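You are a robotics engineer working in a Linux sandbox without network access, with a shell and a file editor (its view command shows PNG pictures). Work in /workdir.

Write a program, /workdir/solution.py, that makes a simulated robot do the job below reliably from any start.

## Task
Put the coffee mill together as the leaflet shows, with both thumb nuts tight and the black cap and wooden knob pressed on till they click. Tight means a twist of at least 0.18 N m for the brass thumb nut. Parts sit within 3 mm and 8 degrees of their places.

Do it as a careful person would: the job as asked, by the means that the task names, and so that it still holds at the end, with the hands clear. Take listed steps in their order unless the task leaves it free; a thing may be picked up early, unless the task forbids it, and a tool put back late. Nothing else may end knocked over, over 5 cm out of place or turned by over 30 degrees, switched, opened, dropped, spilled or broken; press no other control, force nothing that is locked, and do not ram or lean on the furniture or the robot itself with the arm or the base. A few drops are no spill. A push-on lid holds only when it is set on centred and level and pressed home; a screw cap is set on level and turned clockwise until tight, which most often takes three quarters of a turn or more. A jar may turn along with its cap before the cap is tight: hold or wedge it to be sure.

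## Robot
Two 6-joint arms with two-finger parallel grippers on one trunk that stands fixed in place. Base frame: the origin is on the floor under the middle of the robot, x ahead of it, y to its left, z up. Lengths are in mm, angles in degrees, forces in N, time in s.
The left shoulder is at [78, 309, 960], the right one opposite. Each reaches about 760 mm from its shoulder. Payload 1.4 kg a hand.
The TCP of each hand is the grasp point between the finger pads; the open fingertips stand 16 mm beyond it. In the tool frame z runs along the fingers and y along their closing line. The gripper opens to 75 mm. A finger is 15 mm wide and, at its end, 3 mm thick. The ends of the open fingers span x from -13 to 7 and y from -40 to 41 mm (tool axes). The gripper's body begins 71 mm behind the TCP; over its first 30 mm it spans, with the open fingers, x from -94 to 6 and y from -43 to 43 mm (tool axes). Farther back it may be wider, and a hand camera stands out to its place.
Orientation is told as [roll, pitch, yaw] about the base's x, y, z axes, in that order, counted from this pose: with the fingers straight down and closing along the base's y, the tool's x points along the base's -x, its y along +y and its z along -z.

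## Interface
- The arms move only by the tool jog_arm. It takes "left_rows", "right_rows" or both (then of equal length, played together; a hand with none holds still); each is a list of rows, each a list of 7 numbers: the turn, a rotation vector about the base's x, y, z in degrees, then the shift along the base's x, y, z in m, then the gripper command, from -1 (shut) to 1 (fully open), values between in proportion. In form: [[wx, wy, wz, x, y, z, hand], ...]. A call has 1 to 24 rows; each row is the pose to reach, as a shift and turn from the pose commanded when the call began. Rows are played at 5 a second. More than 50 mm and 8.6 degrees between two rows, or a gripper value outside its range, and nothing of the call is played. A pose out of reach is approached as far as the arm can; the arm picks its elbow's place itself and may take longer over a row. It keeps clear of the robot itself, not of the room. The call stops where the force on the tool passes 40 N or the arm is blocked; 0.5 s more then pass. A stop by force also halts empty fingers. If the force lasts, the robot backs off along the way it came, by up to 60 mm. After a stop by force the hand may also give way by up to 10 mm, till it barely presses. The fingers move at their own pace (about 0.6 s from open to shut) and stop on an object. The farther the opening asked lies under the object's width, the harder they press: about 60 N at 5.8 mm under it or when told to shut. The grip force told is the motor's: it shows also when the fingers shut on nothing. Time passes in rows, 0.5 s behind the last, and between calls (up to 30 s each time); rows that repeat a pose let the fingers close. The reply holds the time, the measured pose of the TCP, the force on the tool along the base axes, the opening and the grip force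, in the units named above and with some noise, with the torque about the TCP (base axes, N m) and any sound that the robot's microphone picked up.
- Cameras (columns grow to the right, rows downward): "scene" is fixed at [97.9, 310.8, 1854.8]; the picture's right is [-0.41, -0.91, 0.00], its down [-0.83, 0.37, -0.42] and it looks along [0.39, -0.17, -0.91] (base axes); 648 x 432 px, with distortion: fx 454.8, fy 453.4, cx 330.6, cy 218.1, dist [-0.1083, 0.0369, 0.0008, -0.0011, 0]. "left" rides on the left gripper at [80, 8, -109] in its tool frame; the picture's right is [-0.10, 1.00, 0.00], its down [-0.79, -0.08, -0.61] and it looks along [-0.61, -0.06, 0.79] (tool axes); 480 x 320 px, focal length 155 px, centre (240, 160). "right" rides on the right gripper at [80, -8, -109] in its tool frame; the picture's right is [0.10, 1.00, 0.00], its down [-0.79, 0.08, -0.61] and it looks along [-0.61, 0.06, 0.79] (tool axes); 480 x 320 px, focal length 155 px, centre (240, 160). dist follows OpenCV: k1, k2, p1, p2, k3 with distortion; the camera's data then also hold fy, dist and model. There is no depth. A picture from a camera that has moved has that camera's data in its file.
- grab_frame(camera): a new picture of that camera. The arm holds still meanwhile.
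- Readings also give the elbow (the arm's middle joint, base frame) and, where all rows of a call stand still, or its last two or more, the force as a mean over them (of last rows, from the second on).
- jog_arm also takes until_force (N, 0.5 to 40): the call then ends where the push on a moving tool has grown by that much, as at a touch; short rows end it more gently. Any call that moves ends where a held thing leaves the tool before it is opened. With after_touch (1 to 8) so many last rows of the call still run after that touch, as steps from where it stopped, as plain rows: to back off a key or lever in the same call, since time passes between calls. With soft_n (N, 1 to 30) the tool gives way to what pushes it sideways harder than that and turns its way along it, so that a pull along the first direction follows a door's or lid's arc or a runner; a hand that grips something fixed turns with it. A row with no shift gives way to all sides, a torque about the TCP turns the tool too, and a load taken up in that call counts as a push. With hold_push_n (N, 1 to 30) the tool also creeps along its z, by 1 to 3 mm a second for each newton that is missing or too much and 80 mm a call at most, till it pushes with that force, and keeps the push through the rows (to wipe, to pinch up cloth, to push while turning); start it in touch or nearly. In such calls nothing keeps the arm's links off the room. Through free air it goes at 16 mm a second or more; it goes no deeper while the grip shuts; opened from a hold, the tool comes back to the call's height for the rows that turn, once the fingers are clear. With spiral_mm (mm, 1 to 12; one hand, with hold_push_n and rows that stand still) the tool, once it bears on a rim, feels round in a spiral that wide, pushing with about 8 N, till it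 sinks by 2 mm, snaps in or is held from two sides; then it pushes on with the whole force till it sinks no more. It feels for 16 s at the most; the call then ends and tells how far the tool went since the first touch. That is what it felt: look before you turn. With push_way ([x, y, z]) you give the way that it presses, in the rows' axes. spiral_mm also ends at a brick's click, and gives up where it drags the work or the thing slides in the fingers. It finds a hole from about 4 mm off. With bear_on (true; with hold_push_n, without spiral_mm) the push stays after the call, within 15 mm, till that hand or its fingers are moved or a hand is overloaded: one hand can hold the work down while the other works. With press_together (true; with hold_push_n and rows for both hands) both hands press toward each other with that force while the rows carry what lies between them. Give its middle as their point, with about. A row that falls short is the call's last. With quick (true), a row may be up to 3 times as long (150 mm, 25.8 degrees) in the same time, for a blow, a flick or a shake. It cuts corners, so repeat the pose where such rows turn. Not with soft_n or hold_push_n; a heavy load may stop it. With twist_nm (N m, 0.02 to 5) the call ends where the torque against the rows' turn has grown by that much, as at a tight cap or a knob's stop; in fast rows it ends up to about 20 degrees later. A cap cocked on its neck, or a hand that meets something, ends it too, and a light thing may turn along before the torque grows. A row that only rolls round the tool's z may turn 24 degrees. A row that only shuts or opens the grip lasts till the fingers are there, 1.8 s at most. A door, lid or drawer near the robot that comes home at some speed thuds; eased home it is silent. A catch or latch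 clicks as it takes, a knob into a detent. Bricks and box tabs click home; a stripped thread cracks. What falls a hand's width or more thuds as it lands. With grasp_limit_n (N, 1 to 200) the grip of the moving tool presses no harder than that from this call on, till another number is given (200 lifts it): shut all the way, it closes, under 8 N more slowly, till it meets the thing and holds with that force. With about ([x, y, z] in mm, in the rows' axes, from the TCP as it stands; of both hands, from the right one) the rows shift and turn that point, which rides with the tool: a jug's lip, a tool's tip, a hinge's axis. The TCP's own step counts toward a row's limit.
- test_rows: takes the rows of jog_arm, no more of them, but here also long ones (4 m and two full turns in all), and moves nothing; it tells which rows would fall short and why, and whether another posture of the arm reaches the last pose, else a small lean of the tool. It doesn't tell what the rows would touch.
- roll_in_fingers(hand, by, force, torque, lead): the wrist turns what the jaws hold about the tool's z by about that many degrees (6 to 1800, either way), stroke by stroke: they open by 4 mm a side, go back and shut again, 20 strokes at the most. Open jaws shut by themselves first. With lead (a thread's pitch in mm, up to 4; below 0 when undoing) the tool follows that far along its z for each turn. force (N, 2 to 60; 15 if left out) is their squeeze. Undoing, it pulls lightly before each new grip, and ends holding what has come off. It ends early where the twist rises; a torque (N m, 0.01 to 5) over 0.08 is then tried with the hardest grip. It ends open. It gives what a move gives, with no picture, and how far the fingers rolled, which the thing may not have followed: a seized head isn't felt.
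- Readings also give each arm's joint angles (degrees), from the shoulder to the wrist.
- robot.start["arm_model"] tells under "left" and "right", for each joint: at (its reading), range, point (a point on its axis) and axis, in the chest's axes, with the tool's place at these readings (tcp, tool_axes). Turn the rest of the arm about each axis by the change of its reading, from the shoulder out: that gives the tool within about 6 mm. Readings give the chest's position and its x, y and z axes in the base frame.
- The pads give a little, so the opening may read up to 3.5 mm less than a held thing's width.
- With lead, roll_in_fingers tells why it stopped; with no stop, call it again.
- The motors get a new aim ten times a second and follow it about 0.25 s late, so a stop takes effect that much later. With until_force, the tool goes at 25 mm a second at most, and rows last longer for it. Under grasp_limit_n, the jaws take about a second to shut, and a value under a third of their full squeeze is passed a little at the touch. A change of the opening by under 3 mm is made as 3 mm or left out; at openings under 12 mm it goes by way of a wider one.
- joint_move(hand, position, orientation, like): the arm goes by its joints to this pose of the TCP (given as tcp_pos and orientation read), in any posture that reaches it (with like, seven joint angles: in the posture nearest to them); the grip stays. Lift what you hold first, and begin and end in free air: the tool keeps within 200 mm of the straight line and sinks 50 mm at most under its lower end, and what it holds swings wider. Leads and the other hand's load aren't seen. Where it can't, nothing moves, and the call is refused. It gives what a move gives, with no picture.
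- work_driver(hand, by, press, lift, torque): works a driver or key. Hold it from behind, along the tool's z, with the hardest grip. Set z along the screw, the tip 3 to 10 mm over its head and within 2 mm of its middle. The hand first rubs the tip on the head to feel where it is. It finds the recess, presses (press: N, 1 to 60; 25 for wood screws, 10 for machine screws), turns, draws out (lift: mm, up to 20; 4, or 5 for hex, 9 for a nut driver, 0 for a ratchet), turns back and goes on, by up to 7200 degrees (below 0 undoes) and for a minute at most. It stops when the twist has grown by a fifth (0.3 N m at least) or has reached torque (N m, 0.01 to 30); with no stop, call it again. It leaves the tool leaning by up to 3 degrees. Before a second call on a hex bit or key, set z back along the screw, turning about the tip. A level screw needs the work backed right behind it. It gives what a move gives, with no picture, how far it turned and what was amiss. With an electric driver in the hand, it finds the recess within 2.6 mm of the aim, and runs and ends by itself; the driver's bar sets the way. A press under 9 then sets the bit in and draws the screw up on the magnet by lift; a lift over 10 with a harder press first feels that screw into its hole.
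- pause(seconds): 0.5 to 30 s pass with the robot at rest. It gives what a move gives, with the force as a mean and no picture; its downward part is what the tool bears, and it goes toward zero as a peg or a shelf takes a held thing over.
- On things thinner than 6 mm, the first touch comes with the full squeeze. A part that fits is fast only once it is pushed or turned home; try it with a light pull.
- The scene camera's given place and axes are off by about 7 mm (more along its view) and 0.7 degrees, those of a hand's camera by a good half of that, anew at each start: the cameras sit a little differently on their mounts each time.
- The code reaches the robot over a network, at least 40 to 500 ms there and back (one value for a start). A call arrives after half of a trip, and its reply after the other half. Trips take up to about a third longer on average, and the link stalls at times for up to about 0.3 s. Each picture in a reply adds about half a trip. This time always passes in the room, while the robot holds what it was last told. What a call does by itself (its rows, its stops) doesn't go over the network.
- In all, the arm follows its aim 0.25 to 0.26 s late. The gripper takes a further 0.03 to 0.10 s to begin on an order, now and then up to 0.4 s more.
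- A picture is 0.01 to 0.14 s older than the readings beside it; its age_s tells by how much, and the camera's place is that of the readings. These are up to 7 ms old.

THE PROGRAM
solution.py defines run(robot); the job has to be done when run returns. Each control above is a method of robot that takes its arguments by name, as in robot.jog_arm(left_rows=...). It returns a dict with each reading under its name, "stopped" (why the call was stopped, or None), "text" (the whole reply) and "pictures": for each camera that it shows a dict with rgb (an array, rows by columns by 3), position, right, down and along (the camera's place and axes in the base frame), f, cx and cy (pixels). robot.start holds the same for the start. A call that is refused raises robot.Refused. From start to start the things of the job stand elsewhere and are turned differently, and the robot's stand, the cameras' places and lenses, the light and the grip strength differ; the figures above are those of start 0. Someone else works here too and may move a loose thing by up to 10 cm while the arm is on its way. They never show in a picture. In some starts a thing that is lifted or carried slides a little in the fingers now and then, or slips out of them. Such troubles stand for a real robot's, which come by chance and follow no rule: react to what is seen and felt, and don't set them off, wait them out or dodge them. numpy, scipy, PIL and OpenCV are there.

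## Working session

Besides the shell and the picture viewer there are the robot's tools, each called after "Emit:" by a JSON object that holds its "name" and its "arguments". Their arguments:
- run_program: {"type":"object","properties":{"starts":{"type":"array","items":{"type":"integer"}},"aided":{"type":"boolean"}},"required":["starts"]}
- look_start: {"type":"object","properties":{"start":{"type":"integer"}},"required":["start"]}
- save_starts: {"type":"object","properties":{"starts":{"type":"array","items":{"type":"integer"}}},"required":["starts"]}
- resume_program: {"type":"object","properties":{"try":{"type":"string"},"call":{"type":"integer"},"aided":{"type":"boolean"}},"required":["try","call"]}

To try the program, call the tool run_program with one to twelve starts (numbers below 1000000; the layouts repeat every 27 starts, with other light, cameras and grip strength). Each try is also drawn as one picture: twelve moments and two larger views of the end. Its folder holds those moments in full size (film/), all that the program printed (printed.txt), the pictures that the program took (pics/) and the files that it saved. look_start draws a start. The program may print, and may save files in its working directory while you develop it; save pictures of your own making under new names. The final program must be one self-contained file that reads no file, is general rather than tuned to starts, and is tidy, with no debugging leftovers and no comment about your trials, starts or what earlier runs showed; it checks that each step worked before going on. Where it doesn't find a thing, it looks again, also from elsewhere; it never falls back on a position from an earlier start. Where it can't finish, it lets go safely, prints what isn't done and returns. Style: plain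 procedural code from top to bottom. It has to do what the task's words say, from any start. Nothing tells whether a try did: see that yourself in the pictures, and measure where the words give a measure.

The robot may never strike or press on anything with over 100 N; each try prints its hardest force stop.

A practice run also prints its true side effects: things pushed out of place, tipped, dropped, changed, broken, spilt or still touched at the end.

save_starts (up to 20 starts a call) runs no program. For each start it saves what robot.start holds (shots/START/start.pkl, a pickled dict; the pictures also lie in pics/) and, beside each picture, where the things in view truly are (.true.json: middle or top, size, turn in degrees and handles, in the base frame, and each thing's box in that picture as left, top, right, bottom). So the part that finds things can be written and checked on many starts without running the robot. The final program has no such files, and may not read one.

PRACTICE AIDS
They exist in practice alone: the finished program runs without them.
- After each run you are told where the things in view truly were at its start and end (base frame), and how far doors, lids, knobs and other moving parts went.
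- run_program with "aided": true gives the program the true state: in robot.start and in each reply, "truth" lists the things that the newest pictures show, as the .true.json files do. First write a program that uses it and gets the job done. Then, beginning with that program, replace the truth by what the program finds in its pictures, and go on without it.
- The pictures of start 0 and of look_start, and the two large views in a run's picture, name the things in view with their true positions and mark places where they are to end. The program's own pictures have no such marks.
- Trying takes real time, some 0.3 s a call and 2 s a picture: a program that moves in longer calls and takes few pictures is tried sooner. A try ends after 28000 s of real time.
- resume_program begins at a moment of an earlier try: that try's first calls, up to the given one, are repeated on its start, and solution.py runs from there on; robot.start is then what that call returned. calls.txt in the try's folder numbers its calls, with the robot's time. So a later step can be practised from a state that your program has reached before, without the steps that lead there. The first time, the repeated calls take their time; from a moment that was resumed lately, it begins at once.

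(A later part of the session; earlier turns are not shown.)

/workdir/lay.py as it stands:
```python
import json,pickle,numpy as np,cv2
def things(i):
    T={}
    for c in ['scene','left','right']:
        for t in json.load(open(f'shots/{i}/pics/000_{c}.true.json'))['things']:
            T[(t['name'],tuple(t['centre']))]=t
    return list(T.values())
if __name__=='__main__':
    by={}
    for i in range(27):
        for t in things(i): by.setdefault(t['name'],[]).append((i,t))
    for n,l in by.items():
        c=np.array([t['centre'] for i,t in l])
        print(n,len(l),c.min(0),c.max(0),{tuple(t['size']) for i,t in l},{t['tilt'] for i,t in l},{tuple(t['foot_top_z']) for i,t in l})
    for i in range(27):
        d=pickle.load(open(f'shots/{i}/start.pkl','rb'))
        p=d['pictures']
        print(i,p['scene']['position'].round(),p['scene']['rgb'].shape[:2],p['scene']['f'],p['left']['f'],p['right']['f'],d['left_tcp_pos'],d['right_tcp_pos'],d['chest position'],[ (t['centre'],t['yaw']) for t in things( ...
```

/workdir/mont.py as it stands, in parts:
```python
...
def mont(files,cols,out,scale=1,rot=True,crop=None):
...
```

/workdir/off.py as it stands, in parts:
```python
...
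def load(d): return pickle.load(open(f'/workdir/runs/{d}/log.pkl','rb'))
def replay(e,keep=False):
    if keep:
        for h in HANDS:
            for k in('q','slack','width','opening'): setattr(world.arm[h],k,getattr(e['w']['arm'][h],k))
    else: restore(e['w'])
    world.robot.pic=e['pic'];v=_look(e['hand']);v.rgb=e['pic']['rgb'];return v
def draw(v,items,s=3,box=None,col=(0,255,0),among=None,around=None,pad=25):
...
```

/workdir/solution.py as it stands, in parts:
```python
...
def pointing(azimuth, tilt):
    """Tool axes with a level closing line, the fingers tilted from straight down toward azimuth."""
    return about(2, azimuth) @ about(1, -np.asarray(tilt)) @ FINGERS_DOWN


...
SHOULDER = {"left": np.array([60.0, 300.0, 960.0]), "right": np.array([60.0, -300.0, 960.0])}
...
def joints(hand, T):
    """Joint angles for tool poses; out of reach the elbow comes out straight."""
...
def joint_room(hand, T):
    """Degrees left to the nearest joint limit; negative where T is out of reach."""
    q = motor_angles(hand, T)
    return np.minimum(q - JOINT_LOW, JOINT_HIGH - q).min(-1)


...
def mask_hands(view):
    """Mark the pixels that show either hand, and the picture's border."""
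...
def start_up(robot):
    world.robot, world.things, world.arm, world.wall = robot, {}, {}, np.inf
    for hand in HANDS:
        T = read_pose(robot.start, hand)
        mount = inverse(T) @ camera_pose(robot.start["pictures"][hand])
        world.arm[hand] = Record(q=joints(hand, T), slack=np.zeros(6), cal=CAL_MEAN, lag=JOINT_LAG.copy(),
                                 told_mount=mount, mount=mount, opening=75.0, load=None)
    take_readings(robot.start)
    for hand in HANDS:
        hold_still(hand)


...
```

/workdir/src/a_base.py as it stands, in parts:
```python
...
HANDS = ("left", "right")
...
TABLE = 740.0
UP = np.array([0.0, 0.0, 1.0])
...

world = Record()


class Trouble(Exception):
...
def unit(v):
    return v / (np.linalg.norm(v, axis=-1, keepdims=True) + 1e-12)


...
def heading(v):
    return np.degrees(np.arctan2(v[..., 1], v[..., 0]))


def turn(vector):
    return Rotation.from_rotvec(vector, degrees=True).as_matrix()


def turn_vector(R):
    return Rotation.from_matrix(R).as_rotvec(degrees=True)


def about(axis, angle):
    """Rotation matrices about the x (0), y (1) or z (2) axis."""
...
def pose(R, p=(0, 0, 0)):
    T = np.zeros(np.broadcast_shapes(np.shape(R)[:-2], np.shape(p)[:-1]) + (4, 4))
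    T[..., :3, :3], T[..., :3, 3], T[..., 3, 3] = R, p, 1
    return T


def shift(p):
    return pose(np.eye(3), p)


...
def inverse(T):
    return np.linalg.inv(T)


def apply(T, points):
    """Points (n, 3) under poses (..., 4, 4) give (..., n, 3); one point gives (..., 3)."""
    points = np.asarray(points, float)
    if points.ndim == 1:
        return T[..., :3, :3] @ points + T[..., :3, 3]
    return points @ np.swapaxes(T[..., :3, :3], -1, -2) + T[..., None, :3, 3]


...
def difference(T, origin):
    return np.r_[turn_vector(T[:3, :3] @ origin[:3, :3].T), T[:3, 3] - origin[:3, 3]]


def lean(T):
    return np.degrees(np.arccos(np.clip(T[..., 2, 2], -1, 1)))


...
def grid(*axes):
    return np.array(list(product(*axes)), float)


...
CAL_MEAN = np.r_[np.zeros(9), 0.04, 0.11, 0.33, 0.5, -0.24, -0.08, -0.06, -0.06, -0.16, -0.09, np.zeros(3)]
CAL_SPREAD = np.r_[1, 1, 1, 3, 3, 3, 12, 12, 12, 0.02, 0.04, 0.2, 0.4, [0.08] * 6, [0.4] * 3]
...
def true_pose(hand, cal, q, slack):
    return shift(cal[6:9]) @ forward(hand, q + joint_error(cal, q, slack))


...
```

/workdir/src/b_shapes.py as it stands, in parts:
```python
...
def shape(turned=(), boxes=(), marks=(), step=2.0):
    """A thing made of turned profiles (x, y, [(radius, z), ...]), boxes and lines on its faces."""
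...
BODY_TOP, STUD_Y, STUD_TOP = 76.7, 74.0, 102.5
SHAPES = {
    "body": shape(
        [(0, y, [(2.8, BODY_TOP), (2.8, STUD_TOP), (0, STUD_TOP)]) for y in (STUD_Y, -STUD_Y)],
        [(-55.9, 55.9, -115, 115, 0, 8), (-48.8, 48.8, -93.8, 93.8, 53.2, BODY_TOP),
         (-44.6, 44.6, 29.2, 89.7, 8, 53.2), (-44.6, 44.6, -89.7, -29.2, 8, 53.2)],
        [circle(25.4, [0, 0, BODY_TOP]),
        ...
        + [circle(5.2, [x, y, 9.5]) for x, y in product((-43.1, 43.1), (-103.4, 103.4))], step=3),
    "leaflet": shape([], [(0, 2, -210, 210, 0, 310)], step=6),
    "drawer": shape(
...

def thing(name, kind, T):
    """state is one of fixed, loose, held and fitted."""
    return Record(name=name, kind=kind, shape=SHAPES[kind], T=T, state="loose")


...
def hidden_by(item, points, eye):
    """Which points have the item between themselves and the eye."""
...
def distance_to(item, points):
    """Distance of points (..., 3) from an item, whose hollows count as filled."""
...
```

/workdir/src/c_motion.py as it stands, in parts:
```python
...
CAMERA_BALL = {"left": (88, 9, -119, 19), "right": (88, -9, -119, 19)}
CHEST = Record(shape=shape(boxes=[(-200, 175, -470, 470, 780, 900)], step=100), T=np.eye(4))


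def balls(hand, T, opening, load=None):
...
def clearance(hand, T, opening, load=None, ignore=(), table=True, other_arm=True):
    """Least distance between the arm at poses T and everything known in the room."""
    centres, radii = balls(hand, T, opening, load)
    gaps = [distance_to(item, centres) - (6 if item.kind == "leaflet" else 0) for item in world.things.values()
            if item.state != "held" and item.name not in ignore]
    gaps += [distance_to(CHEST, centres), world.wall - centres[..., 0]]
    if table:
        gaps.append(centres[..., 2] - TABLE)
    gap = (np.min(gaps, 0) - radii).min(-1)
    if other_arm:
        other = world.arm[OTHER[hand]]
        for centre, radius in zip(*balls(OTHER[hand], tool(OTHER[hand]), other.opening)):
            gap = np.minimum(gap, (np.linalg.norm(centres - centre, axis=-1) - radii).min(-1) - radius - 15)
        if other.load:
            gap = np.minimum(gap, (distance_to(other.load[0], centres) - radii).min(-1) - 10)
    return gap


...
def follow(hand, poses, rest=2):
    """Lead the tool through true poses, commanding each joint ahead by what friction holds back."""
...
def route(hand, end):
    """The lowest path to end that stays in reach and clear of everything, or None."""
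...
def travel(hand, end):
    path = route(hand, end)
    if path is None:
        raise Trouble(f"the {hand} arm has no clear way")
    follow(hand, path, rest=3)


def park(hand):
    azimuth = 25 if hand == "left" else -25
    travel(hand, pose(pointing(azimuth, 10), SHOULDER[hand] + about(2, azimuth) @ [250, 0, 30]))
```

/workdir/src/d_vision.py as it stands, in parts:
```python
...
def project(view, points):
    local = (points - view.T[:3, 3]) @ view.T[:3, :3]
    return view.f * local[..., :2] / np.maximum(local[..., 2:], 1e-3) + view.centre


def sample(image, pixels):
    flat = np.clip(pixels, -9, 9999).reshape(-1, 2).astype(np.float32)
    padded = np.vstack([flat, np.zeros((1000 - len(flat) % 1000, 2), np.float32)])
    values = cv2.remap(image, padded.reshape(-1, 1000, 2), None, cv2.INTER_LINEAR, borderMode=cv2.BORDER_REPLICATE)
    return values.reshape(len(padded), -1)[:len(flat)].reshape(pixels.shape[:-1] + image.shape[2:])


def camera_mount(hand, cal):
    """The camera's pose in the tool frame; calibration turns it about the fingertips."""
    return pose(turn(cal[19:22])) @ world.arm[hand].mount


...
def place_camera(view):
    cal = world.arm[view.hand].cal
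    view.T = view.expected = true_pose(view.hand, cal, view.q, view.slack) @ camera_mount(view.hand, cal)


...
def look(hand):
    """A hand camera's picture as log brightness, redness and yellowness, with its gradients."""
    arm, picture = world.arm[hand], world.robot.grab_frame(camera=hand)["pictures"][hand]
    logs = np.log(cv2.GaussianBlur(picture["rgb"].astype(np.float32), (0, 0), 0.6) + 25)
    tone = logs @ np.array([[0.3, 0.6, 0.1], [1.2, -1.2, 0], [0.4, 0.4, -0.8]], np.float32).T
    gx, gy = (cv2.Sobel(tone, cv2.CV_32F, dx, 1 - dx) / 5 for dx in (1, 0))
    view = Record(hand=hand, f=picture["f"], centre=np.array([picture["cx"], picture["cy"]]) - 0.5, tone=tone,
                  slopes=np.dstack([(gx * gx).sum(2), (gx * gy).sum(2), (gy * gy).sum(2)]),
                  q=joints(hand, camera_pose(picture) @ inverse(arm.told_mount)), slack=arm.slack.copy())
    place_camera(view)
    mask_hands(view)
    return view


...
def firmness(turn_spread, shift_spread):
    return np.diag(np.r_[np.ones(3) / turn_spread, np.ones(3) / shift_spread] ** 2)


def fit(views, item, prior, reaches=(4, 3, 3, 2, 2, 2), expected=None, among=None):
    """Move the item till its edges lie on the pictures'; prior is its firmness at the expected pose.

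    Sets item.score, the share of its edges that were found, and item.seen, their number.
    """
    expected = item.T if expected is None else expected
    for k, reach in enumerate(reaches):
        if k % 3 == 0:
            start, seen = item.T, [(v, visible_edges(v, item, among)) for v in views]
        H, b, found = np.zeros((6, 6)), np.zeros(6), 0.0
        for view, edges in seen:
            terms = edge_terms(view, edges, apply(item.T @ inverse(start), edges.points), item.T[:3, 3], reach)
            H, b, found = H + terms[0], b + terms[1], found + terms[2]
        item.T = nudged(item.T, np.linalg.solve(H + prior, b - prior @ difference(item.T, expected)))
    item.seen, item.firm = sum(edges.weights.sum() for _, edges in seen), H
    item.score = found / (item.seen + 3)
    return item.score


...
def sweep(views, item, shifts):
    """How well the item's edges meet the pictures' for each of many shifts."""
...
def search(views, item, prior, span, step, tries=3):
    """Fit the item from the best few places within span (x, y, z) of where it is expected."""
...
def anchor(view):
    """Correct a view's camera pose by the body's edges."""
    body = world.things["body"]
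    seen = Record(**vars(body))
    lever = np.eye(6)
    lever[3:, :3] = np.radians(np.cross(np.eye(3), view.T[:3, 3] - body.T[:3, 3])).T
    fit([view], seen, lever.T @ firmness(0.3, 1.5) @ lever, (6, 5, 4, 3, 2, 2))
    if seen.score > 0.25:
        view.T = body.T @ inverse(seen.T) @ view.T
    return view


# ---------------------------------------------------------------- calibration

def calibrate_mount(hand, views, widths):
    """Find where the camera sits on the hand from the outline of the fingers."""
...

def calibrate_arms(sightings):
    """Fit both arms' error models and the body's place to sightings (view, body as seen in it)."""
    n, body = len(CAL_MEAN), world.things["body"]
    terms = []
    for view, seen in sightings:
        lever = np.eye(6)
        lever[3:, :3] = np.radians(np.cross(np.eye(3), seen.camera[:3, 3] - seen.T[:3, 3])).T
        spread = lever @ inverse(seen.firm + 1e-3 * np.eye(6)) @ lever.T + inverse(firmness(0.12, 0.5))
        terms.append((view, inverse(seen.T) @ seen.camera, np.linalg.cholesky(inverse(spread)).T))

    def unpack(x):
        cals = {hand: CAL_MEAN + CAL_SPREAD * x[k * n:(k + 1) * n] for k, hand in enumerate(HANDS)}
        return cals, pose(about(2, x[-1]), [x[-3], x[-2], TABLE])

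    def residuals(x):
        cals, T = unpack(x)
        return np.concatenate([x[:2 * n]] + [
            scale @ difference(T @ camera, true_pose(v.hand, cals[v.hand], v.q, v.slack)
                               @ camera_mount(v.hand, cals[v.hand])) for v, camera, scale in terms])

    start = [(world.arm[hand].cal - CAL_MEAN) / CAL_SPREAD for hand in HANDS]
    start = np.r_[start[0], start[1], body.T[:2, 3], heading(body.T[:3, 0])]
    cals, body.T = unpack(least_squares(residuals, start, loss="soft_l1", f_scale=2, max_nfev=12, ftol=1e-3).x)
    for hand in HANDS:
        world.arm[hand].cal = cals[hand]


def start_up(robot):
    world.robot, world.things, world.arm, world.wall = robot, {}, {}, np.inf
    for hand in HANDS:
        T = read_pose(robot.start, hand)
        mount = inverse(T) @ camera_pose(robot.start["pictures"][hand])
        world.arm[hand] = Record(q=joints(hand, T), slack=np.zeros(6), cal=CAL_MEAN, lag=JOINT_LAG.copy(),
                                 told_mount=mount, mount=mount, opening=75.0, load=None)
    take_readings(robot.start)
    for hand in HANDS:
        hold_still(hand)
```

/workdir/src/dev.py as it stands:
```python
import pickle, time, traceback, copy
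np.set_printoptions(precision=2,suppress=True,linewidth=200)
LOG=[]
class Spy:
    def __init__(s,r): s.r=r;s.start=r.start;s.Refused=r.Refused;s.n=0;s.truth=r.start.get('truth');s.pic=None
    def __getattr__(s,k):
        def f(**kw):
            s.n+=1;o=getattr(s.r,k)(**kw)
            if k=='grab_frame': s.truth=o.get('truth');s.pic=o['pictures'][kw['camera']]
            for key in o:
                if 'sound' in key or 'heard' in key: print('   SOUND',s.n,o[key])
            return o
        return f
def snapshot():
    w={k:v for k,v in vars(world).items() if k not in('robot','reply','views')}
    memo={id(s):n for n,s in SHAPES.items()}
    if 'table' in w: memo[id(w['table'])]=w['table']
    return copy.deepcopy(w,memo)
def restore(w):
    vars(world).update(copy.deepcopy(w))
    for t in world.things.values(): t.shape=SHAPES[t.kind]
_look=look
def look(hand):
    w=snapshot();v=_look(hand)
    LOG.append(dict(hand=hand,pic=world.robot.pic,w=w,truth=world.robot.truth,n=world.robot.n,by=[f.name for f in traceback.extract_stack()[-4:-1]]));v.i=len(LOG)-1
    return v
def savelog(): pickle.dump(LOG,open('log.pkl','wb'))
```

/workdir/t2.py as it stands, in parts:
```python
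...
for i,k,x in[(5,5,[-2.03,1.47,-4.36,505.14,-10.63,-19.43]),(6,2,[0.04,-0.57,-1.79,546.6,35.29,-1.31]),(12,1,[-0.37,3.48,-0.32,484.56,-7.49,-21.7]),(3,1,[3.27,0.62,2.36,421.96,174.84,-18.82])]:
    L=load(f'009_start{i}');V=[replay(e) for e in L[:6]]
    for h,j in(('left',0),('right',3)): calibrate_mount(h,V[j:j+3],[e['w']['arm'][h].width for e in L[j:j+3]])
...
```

View /workdir/v/a.png

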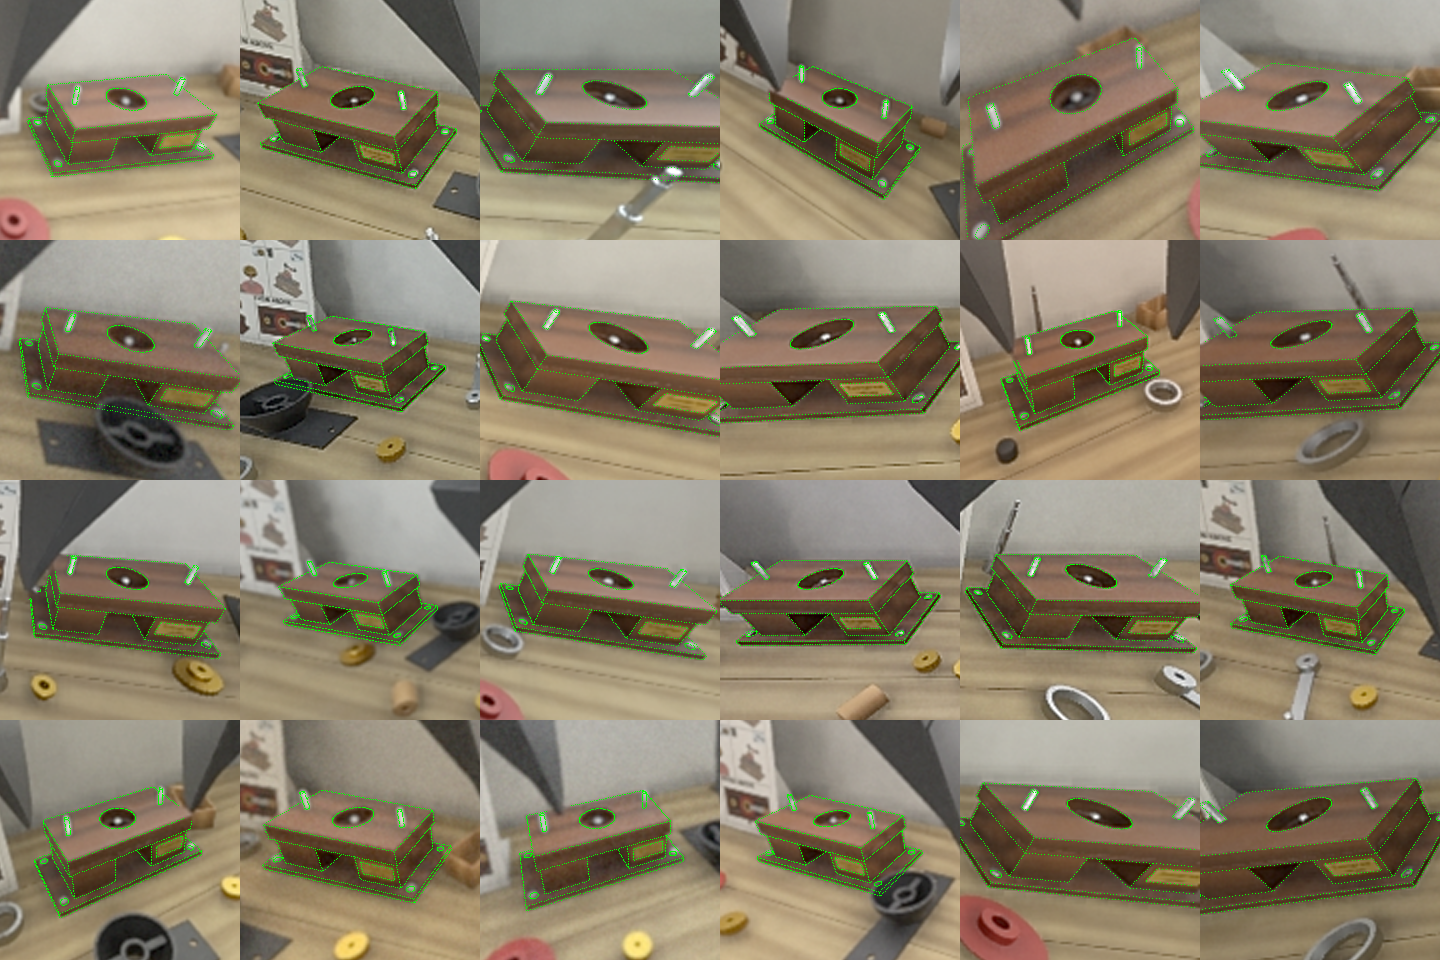

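```bash
cd /workdir && python - <<'E'
import re
s=open('src/a_base.py').read()
s=s.replace('''    return np.r_[turn_vector(T[:3, :3] @ origin[:3, :3].T), T[:3, 3] - origin[:3, 3]]''','''    turned = turn_vector(T[..., :3, :3] @ np.swapaxes(origin[..., :3, :3], -1, -2))
    return np.concatenate([turned, T[..., :3, 3] - origin[..., :3, 3]], -1)''')
s=s.replace("world = Record()\n","world = Record()\nchance = np.random.default_rng(0)\n")
open('src/a_base.py','w').write(s)
s=open('src/d_vision.py').read()
i=s.index('# ---------------------------------------------------------------- calibration')
open('src/d_vision.py','w').write(s[:i])
c=s[i:]
a=c.index('def calibrate_arms');b=c.index('def start_up')
c=c[:a]+'''def sight_body(view, guess, tries):
    """Find the body near a guess in a view whose camera pose is still unsure; sets view.body."""
    middle = apply(guess, SHAPES["body"].middle)
    ray = middle - view.T[:3, 3]
    side = unit(np.cross(ray, UP))
    shifts = grid(*[np.arange(-8, 9)] * 2) @ [side, unit(np.cross(ray, side))] * np.linalg.norm(ray) / 120
    guesses = []
    for spread in np.linspace(0, 1.3, tries):
        change = pose(turn(chance.normal(0, [2, 2, 5]) * spread), middle + ray * chance.normal(0, 0.07) * spread)
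        seen = thing("body", "body", change @ shift(-middle) @ guess)
        scores = sweep([view], seen, shifts)
        seen.T, seen.score = shift(shifts[np.argmax(scores)]) @ seen.T, scores.max()
        guesses.append(seen)
    seen = max(sorted(guesses, key=lambda g: -g.score)[:2 + tries // 10],
               key=lambda g: fit([view], g, firmness(5, 40), (4, 4, 3, 3, 3, 2, 2, 2, 2)))
    view.body = seen if seen.score > 0.38 and seen.seen > 150 else None


def calibrate_arms(views):
    """Fit both arms' error models and the body's place to the views in which the body was found."""
    n, terms = len(CAL_MEAN), {}
    for view in views:
        if view.body:
            swung = lever(view.body.T, view.T)
            spread = swung @ inverse(view.body.firm + 1e-3 * np.eye(6)) @ swung.T + inverse(firmness(0.12, 0.5))
            terms.setdefault(view.hand, []).append(
                (view.q, view.slack, inverse(view.body.T) @ view.T, np.linalg.cholesky(inverse(spread))))
    terms = {hand: [np.array(column) for column in zip(*rows)] for hand, rows in terms.items()}

    def unpack(x):
        cals = {hand: CAL_MEAN + CAL_SPREAD * x[k * n:(k + 1) * n] for k, hand in enumerate(HANDS)}
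        return cals, pose(about(2, x[-1]), [10 * x[-3], 10 * x[-2], TABLE])

    def residuals(x):
        (cals, T), misses = unpack(x), [x[:2 * n]]
        for hand, (q, slack, cameras, scale) in terms.items():
            miss = difference(T @ cameras, true_pose(hand, cals[hand], q, slack) @ camera_mount(hand, cals[hand]))
            misses.append(np.einsum("ni,nij->nj", miss, scale).ravel())
        return np.concatenate(misses)

    start = np.r_[np.zeros(2 * n), np.median([v.body.T[:2, 3] for v in views if v.body], 0) / 10, 0]
    cals, T = unpack(least_squares(residuals, start, loss="soft_l1", f_scale=2, max_nfev=25, ftol=1e-4).x)
    world.things["body"] = thing("body", "body", T, "fixed")
    for hand in HANDS:
        world.arm[hand].cal = cals[hand]
    for view in views:
        before = view.T
        place_camera(view)
        if view.body:
            view.body.T = view.T @ inverse(before) @ view.body.T


'''+c[b:]
open('src/e_survey.py','w').write(c)
s=open('src/d_vision.py').read()
s=s.replace('''    lever = np.eye(6)
    lever[3:, :3] = np.radians(np.cross(np.eye(3), view.T[:3, 3] - body.T[:3, 3])).T
    fit([view], seen, lever.T @ firmness(0.3, 1.5) @ lever, (6, 5, 4, 3, 2, 2))''','''    swung = lever(body.T, view.T)
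    fit([view], seen, swung.T @ firmness(0.3, 1.5) @ swung, (6, 5, 4, 3, 2, 2))''')
s=s.replace('''def fit(views''','''def lever(origin, T):
    """The matrix that turns a nudge of origin into the nudge of T that goes with it."""
    matrix = np.eye(6)
    matrix[3:, :3] = np.radians(np.cross(np.eye(3), T[:3, 3] - origin[:3, 3])).T
    return matrix


def fit(views''')
s=s.replace("slack=arm.slack.copy())","slack=arm.slack.copy(), body=None)")
open('src/d_vision.py','w').write(s)
s=open('src/b_shapes.py').read()
s=s.replace('def thing(name, kind, T):','def thing(name, kind, T, state="loose"):').replace('T=T, state="loose")','T=T, state=state)')
open('src/b_shapes.py','w').write(s)
E
cat > t1.py <<'E'
exec(open('off.py').read())
def table_tone(view):
    px=project(view,grid(np.arange(330,560,12),np.arange(-300,400,12),[TABLE]));px=px[sample(view.mask,px)==0]
    return np.median(sample(view.tone,px),0)
def rough(v,tt):
    d=v.tone-tt
    m=((d[...,1]>0.06)&(d[...,1]<0.33)&(d[...,0]<0.03)&(d[...,2]<d[...,1]-0.08)).astype(np.float32)
    m=np.where(v.mask>0,0.3,m).astype(np.float32)
    fill=grid(np.linspace(-45,45,5),np.linspace(-90,90,11),np.linspace(5,72,4))
    places=grid(np.arange(300,850,8),np.arange(-250,400,8),[TABLE])
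    s=sample(m,project(v,places[:,None]+fill)).mean(1)
    return places[s.argmax()],s.max()
ims=[];OUT={}
for i in range(1,13):
    L=load(f'009_start{i}');V=[replay(e) for e in L[:6]]
    for h,k in(('left',0),('right',3)):
        calibrate_mount(h,V[k:k+3],[e['w']['arm'][h].width for e in L[k:k+3]])
    V=[replay(e,True) for e in L[:6]];t0=time.time()
    for k,v in enumerate(V):
        p,s=rough(v,table_tone(V[k//3*3+1]))
        if s>0.55: sight_body(v,shift(p),50)
    t1=time.time();calibrate_arms(V);B=world.things['body'].T
    print(i,B[:2,3],heading(B[:3,0]).round(1),[(round(v.body.score,2),int(v.body.seen)) if v.body else None for v in V],np.abs([difference(v.body.T,B) for v in V if v.body]).max(0),round(t1-t0,1),round(time.time()-t1,1))
    tr={(t['name'],tuple(t['centre'])):t for e in L for t in e['truth']}
    OUT[i]=(snapshot(),V,list(tr.values()))
pickle.dump(OUT,open('v/ph1.pkl','wb'))
print([t for t in tr.values() if t['name']=='leaflet'])
E
python t1.py | sed 's/np.float64//g'
```

```text
1 [490.88  -4.27] -3.9 [((0.49), 395), ((0.45), 288), ((0.48), 260), ((0.66), 343), ((0.64), 299), ((0.64), 256)] [0.41 0.37 0.24 0.64 1.69 2.06] 3.0 0.2
2 [502.37  20.65] -0.8 [((0.57), 381), ((0.54), 288), ((0.54), 272), ((0.61), 377), ((0.58), 271), ((0.58), 254)] [0.37 0.33 0.22 0.66 1.33 1.17] 3.0 0.1
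3 [421.74 143.21] -0.2 [((0.47), 425), ((0.47), 349), ((0.51), 367), None, ((0.53), 374), ((0.49), 264)] [0.41 0.36 0.25 0.6  1.24 1.82] 2.6 0.2
4 [543.47 130.43] -1.2 [((0.45), 340), ((0.44), 262), ((0.43), 251), ((0.68), 240), ((0.63), 255), ((0.61), 198)] [1.14 0.41 1.2  1.72 1.69 0.84] 3.1 0.2
5 [512.51  11.34] -2.8 [((0.64), 400), ((0.58), 280), ((0.6), 257), ((0.7), 371), ((0.66), 272), ((0.65), 263)] [0.42 0.17 0.37 0.68 0.99 1.46] 3.2 0.2
6 [545.42  26.61] -3.7 [((0.64), 347), ((0.61), 232), ((0.62), 246), ((0.6), 351), ((0.56), 259), ((0.55), 237)] [0.34 0.29 0.43 0.64 0.85 1.97] 3.0 0.2
7 [567.42 176.02] -0.1 [((0.58), 286), ((0.57), 219), ((0.62), 262), ((0.5), 259), ((0.49), 230), None] [0.24 0.35 0.36 0.43 0.67 1.7 ] 2.9 0.1
8 [596.79   2.49] -7.2 [((0.58), 314), ((0.56), 172), ((0.58), 199), ((0.68), 306), ((0.64), 184), ((0.41), 191)] [ 7.5   4.26 10.65 42.89 33.97 35.93] 2.9 0.2
9 [550.    27.81] 1.9 [((0.7), 345), ((0.66), 220), ((0.67), 244), ((0.64), 347), ((0.6), 262), ((0.59), 215)] [0.32 0.4  0.28 1.45 1.68 2.17] 3.0 0.1
10 [506.67  25.17] 0.4 [((0.59), 405), ((0.54), 285), ((0.55), 265), ((0.49), 329), ((0.46), 285), ((0.47), 260)] [0.5  0.49 0.42 0.66 1.23 2.16] 3.0 0.2
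11 [544.66  88.34] -1.7 [((0.49), 366), ((0.45), 255), ((0.46), 240), ((0.5), 306), ((0.51), 249), ((0.51), 201)] [0.45 0.17 0.42 0.51 1.3  2.14] 3.0 0.2
12 [507.64  -8.97] -1.3 [((0.67), 354), ((0.62), 281), ((0.59), 265), ((0.65), 387), ((0.6), 287), ((0.59), 275)] [0.32 0.28 0.19 0.75 0.82 1.75] 3.1 0.2
[{'name': 'leaflet', 'centre': [596.0, 333.0, 888.0], 'size': [420.0, 115.0, 296.0], 'yaw': -91.0, 'tilt': 0, 'foot_top_z': [740.0, 1036.0]}]
```

```bash
cd /workdir && cat > t2.py <<'E'
exec(open('off.py').read())
OUT=pickle.load(open('v/ph1.pkl','rb'));ims=[]
for i in (1,3,5,7,9,12):
    w,V,tr=OUT[i];restore(w)
    t=[t for t in tr if t['name']=='leaflet'][0]
    R=about(2,t['yaw']+90);T=pose(R@about(1,17.3),np.r_[t['centre'][:2],740]+R@[-57,0,0])
    l=thing('leaflet','leaflet',T)
    s=search(V,l,firmness(2,np.array([20,20,0.5])),(30,30,0),2)
    print(i,round(s,2),difference(l.T,T),lean(l.T))
    ims.append(draw(V[1 if i!=3 else 2],[l],2,box=(140,50,480,290)))
mont(ims,2,'v/a.png')
E
python t2.py
```

```text
1 0.51 [ 0.31 -2.13  0.68 -2.01  4.61 -1.79] 15.198322590733339
3 0.39 [ 0.04 -2.73 -0.26 -0.16 -6.48  1.11] 14.569183167720588
5 0.5 [-0.03 -0.66  0.27  4.78 14.86 -2.25] 16.636472870485175
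7 0.5 [-0.73 -1.49 -0.6  -1.41  3.05 -1.02] 15.77903574840018
9 0.53 [ 0.13 -2.33 -0.87  3.25 -1.56 -1.55] 14.964761227593787
12 0.54 [-0.81 -2.4  -1.06 12.65  0.23 -1.78] 14.898460139113013
```

View /workdir/v/a.png

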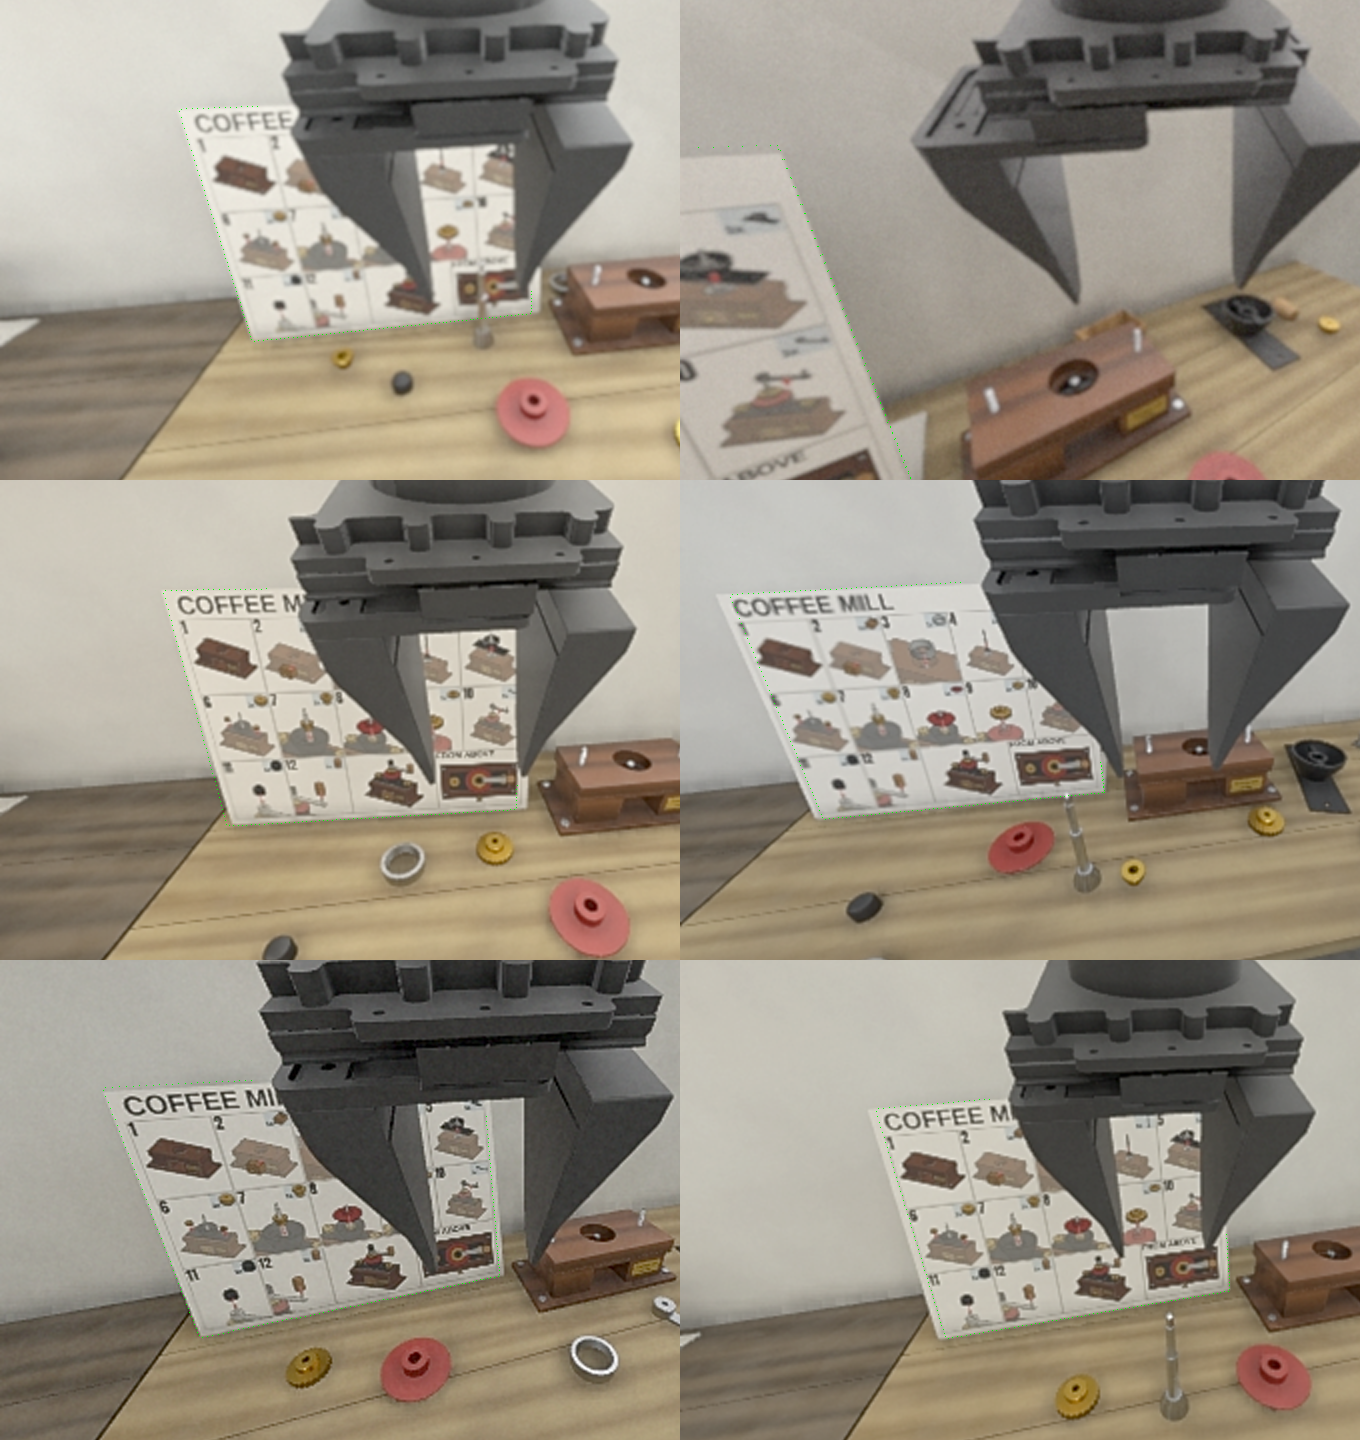

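```bash
cd /workdir && sed -i 's/(0, 2, -210, 210, 0, 310)/(0, 1, -210, 210, 0, 307)/' src/b_shapes.py && cat > t2.py <<'E'
exec(open('off.py').read())
OUT=pickle.load(open('v/ph1.pkl','rb'));ims=[]
cells=grid(np.arange(860,120,-3),np.arange(820,-620,-3),[TABLE]).reshape(-1,480,3)
for i in range(1,13):
    w,V,tr=OUT[i];restore(w);t0=time.time()
    t=[t for t in tr if t['name']=='leaflet'][0]
    R=about(2,t['yaw']+90);T=pose(R@about(1,15),np.r_[t['centre'][:2],740]+R@[-57,0,0])
    ls=[thing('leaflet','leaflet',pose(about(2,y)@about(1,15),[530,450,TABLE])) for y in range(-12,13,4)]
    ss=[search(V[:3],l,firmness(np.array([.3,.3,3]),np.array([200,200,1])),(170,180,0),5,1) for l in ls];l=ls[np.argmax(ss)]
    print(i,np.array(ss),difference(l.T,T),round(time.time()-t0,1))
    acc=0;W=1e-9
    for v in V:
        px=project(v,cells);w=(1-sample(v.mask,px))*(300/np.linalg.norm(cells-v.T[:3,3],axis=-1))**8
        w[hidden_by(world.things['body'],cells.reshape(-1,3),v.T[:3,3]).reshape(w.shape)]=0
        acc=acc+w[...,None]*sample(v.rgb.astype(np.float32),px);W=W+w
    ims.append((acc/W[...,None]).astype(np.uint8)[...,::-1])
mont(ims,3,'v/a.png',rot=False)
E
python t2.py
```

```text
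1 [0.25 0.33 0.48 0.47 0.26 0.19 0.16] [ 0.53  0.38  0.73 -5.8  -6.56  0.88] 1.1
2 [0.29 0.28 0.62 0.47 0.32 0.21 0.21] [ 0.08  0.32  0.16 -1.02  4.29 -0.07] 1.1
3 [0.19 0.3  0.38 0.39 0.24 0.17 0.13] [ 0.03 -0.43 -0.19  1.18 -6.15 -0.93] 1.0
4 [0.23 0.28 0.53 0.52 0.52 0.35 0.18] [-1.04  0.45 -1.77  6.28  0.01 -2.54] 1.0
5 [0.3  0.63 0.57 0.32 0.31 0.21 0.19] [ 0.17  0.14  0.28  2.16 -0.89 -1.37] 1.0
6 [0.26 0.3  0.36 0.57 0.54 0.31 0.23] [-0.01 -0.29  0.53  1.44  0.69  0.53] 0.9
7 [0.3  0.33 0.6  0.63 0.49 0.23 0.24] [ 0.35 -0.42  1.15 -2.12  5.37 -0.99] 1.0
8 [0.36 0.52 0.49 0.28 0.26 0.22 0.2 ] [  0.58  -0.48  -0.29  -0.56 -14.09   1.86] 1.1
9 [0.28 0.3  0.35 0.69 0.58 0.35 0.33] [-0.13  0.47 -1.35  3.88 -9.13 -1.81] 1.1
10 [0.19 0.33 0.41 0.6  0.49 0.32 0.29] [ 0.27  0.09  0.04  1.75 -0.96 -0.33] 1.0
11 [0.3  0.43 0.49 0.48 0.24 0.19 0.19] [ 0.11 -0.49  0.62 -0.1  -2.2   0.76] 1.0
12 [0.24 0.27 0.63 0.51 0.33 0.26 0.22] [ 0.2   0.07 -0.15 12.77 -1.08 -1.93] 1.0
```

View /workdir/v/a.png

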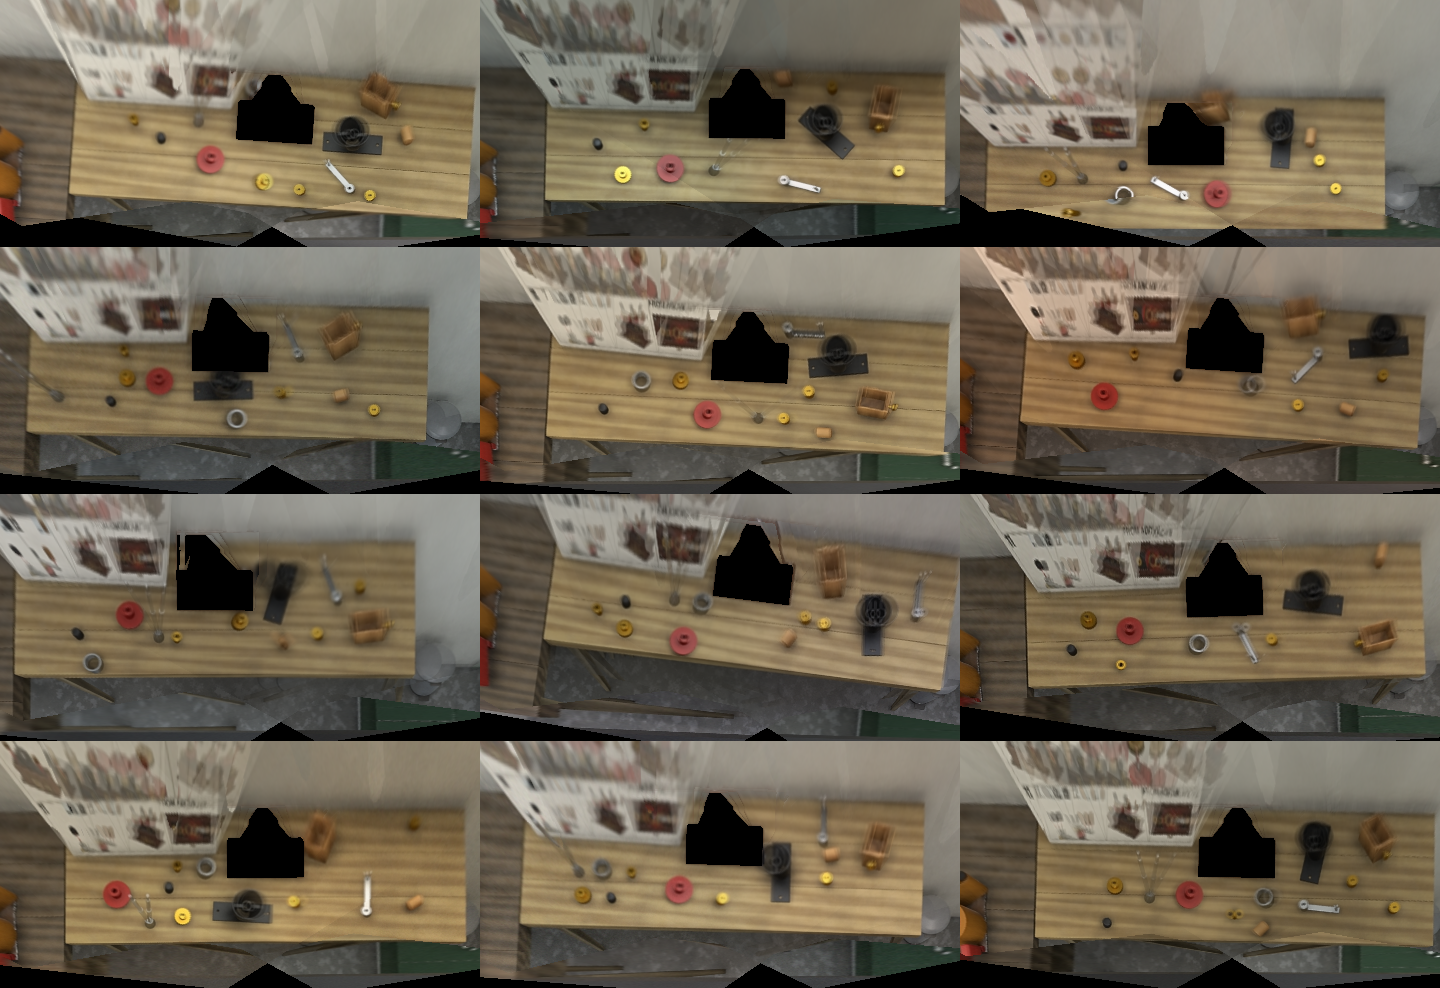

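```bash
cd /workdir && python - <<'E'
s=open('src/b_shapes.py').read()
s=s.replace('''    "leaflet":''','''    "table": shape([], [(-258, 142, -600, 600, -0.5, 0)], step=12),
    "leaflet":''')
open('src/b_shapes.py','w').write(s)
s=open('src/c_motion.py').read()
s=s.replace('''CHEST = Record(shape=shape(boxes=[(-200, 175, -470, 470, 780, 900)], step=100), T=np.eye(4))

''','''

def block(T, *box):
    return Record(shape=shape(boxes=[box], step=20), T=T)

''')
s=s.replace('''            if item.state != "held" and item.name not in ignore]
    gaps += [distance_to(CHEST, centres), world.wall - centres[..., 0]]
''','''            if item.state != "held" and item.name not in ignore]
    gaps += [distance_to(item, centres) for item in world.room]
''')
open('src/c_motion.py','w').write(s)
s=open('src/e_survey.py').read()
s=s.replace('''    world.robot, world.things, world.arm, world.wall = robot, {}, {}, np.inf
''','''    world.robot, world.things, world.arm = robot, {}, {}
    world.room = [block(np.eye(4), -200, 175, -470, 470, 780, 900)]
''')
s+='''# ---------------------------------------------------------------- survey

def first_views(hand):
    """Look out from close to the trunk; learn the camera's mount and the table's colour, and find the body."""
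    arm, side, views, widths = world.arm[hand], 1 if hand == "left" else -1, [], []
    for azimuth, radius, tilt, arm.opening in ((20, 250, 18, 75), (-8, 250, 24, 30), (-30, 270, 32, 60)):
        place = SHOULDER[hand] + about(2, azimuth * side) @ [radius, 0, 35]
        travel(hand, pose(pointing(0.7 * azimuth * side, tilt), place))
        views.append(look(hand))
        widths.append(arm.width)
    park(hand)
    calibrate_mount(hand, views, widths)
    for view, arm.width in zip(views, widths):
        place_camera(view)
        mask_hands(view)
    pixels = project(views[1], grid(np.arange(330, 560, 12), np.arange(-300, 400, 12), [TABLE]))
    arm.table_tone = np.median(sample(views[1].tone, pixels[sample(views[1].mask, pixels) == 0]), 0)
    inside = grid(np.linspace(-45, 45, 5), np.linspace(-90, 90, 11), np.linspace(5, 72, 4))
    places = grid(np.arange(300, 850, 8), np.arange(-250, 400, 8), [TABLE])
    for view in views:
        d = view.tone - arm.table_tone
        m = (d[..., 1] > 0.06) & (d[..., 1] < 0.33) & (d[..., 0] < 0.03) & (d[..., 2] < d[..., 1] - 0.08)
        cover = sample(np.where(view.mask > 0, np.float32(0.3), m), project(view, places[:, None] + inside)).mean(1)
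        if cover.max() > 0.6:
            sight_body(view, shift(places[np.argmax(cover)]), 50)
    return views


def find_furniture(views):
    body = world.things["body"]
    world.table = thing("table", "table", body.T)
    search(views, world.table, firmness(np.array([0.01, 0.01, 1]), np.array([30, 30, 0.01])), (40, 60, 0), 4)
    world.room.append(block(world.table.T, 145, 300, -900, 900, 0, 700))
    leaflets = [thing("leaflet", "leaflet", body.T @ pose(about(2, yaw) @ about(1, 15), [0, 360, 0]), "fixed")
                for yaw in range(-12, 13, 4)]
    prior = firmness(np.array([0.3, 0.3, 3]), np.array([200, 200, 1]))
    world.things["leaflet"] = max(leaflets, key=lambda item: search(views, item, prior, (130, 180, 0), 5, 1))


def high_poses(hand, n=900):
    """Random poses that keep well clear of everything."""
    azimuth, radius, height, tilt, side, roll = chance.uniform(
        (-65, 150, -45, -20, -25, -100), (65, 620, 50, 55, 25, 100), (n, 6)).T
    T = pose(pointing(azimuth, tilt) @ about(0, side) @ about(2, roll),
             SHOULDER[hand] + about(2, azimuth)[:, :, 0] * radius[:, None] + np.outer(height, UP))
    T = T[joint_room(hand, T) > 6]
    return T[clearance(hand, T, world.arm[hand].opening) > 35]


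def sharpness(view, cameras, points):
    """How well each of the camera poses would show each point, from 0 to 1."""
    local = apply(inverse(cameras), points)
    free = sample(view.mask, project(Record(**{**vars(view), "T": np.eye(4)}), local)) == 0
    for k, camera in enumerate(cameras):
        free[k] &= ~hidden_by(world.things["body"], points, camera[:3, 3])
    return free * np.minimum(1, (220 / np.linalg.norm(local, axis=2)) ** 2)


def more_views(views, count):
    """Add views of what has been seen least of the table, and of the body from new postures."""
    body = world.things["body"]
    cells = apply(world.table.T, grid(np.arange(-235, 130, 25), np.arange(-575, 590, 25), [10]))
    behind = apply(inverse(world.things["leaflet"].T), cells)
    cells = cells[((behind[:, 0] < 0) | (np.abs(behind[:, 1]) > 210)) & (distance_to(body, cells) > 15)]
    weights = np.where(distance_to(body, cells) < 80, 3, 1)
    corners = apply(body.T, grid((-60, 60), (-100, 0, 100), [BODY_TOP + 2]))
    for hand in HANDS:
        T, own = high_poses(hand), [v for v in views if v.hand == hand]
        cameras = T @ camera_mount(hand, world.arm[hand].cal)
        shown, body_shown = sharpness(own[-1], cameras, cells), np.sqrt(sharpness(own[-1], cameras, corners)).mean(1)
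        for _ in range(count):
            cover = sum(sharpness(v, v.T[None], cells)[0] for v in views)
            postures = [v.q for v in views if v.hand == hand and v.body]
            novelty = np.linalg.norm(joints(hand, T)[:, None] - postures, axis=2).min(1)
            gain = (np.exp(-cover) - np.exp(-cover - shown)) @ weights + 3 * body_shown ** 2 * np.sqrt(novelty)
            path = next(filter(lambda p: p is not None, (route(hand, T[k]) for k in np.argsort(-gain))))
            follow(hand, path, rest=3)
            views.append(look(hand))
            sight_body(views[-1], body.T, 12)
            calibrate_arms(views)
        park(hand)


'''
s=s.replace('''    for view in views:
        if view.body:
            swung''','''    for view in views:
        if view.body and view.body.score > 0.75 * np.median(
                [v.body.score for v in views if v.body and v.hand == view.hand]):
            swung''')
open('src/e_survey.py','w').write(s)
E
cat > src/ex3.py <<'E'
def run(robot):
    start_up(Spy(robot));t0=time.process_time()
    try:
        for h in HANDS: park(h)
        views=first_views('left')+first_views('right')
        calibrate_arms(views);find_furniture(views)
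        world.room.append(block(world.table.T,-260,145,-900,900,0,140))
        more_views(views,8)
        B=world.things['body'].T
        D=np.array([difference(v.body.T,B) for v in views if v.body])
        print(len(D),np.median(np.abs(D),0),np.abs(D).max(0),difference(world.table.T,B),round(time.process_time()-t0))
    finally:
        savelog()
E
cat > mk.sh <<'E'
#!/bin/bash
cd /workdir; cat src/[a-h]_*.py src/dev.py src/$1.py > solution.py; python -m pyflakes solution.py 2>/dev/null | grep -v "unused\|redefinition" | head
E
chmod +x mk.sh; sed -i "s/    if 'table' in w: memo\[id(w\['table'\])\]=w\['table'\]/    for b in w['room']: memo[id(b)]=b/; s/    for t in world.things.values(): t.shape=SHAPES\[t.kind\]/    for t in list(world.things.values())+([world.table] if hasattr(world,'table') else []): t.shape=SHAPES[t.kind]/" src/dev.py; ./mk.sh ex3
```

```text
(no output)
```

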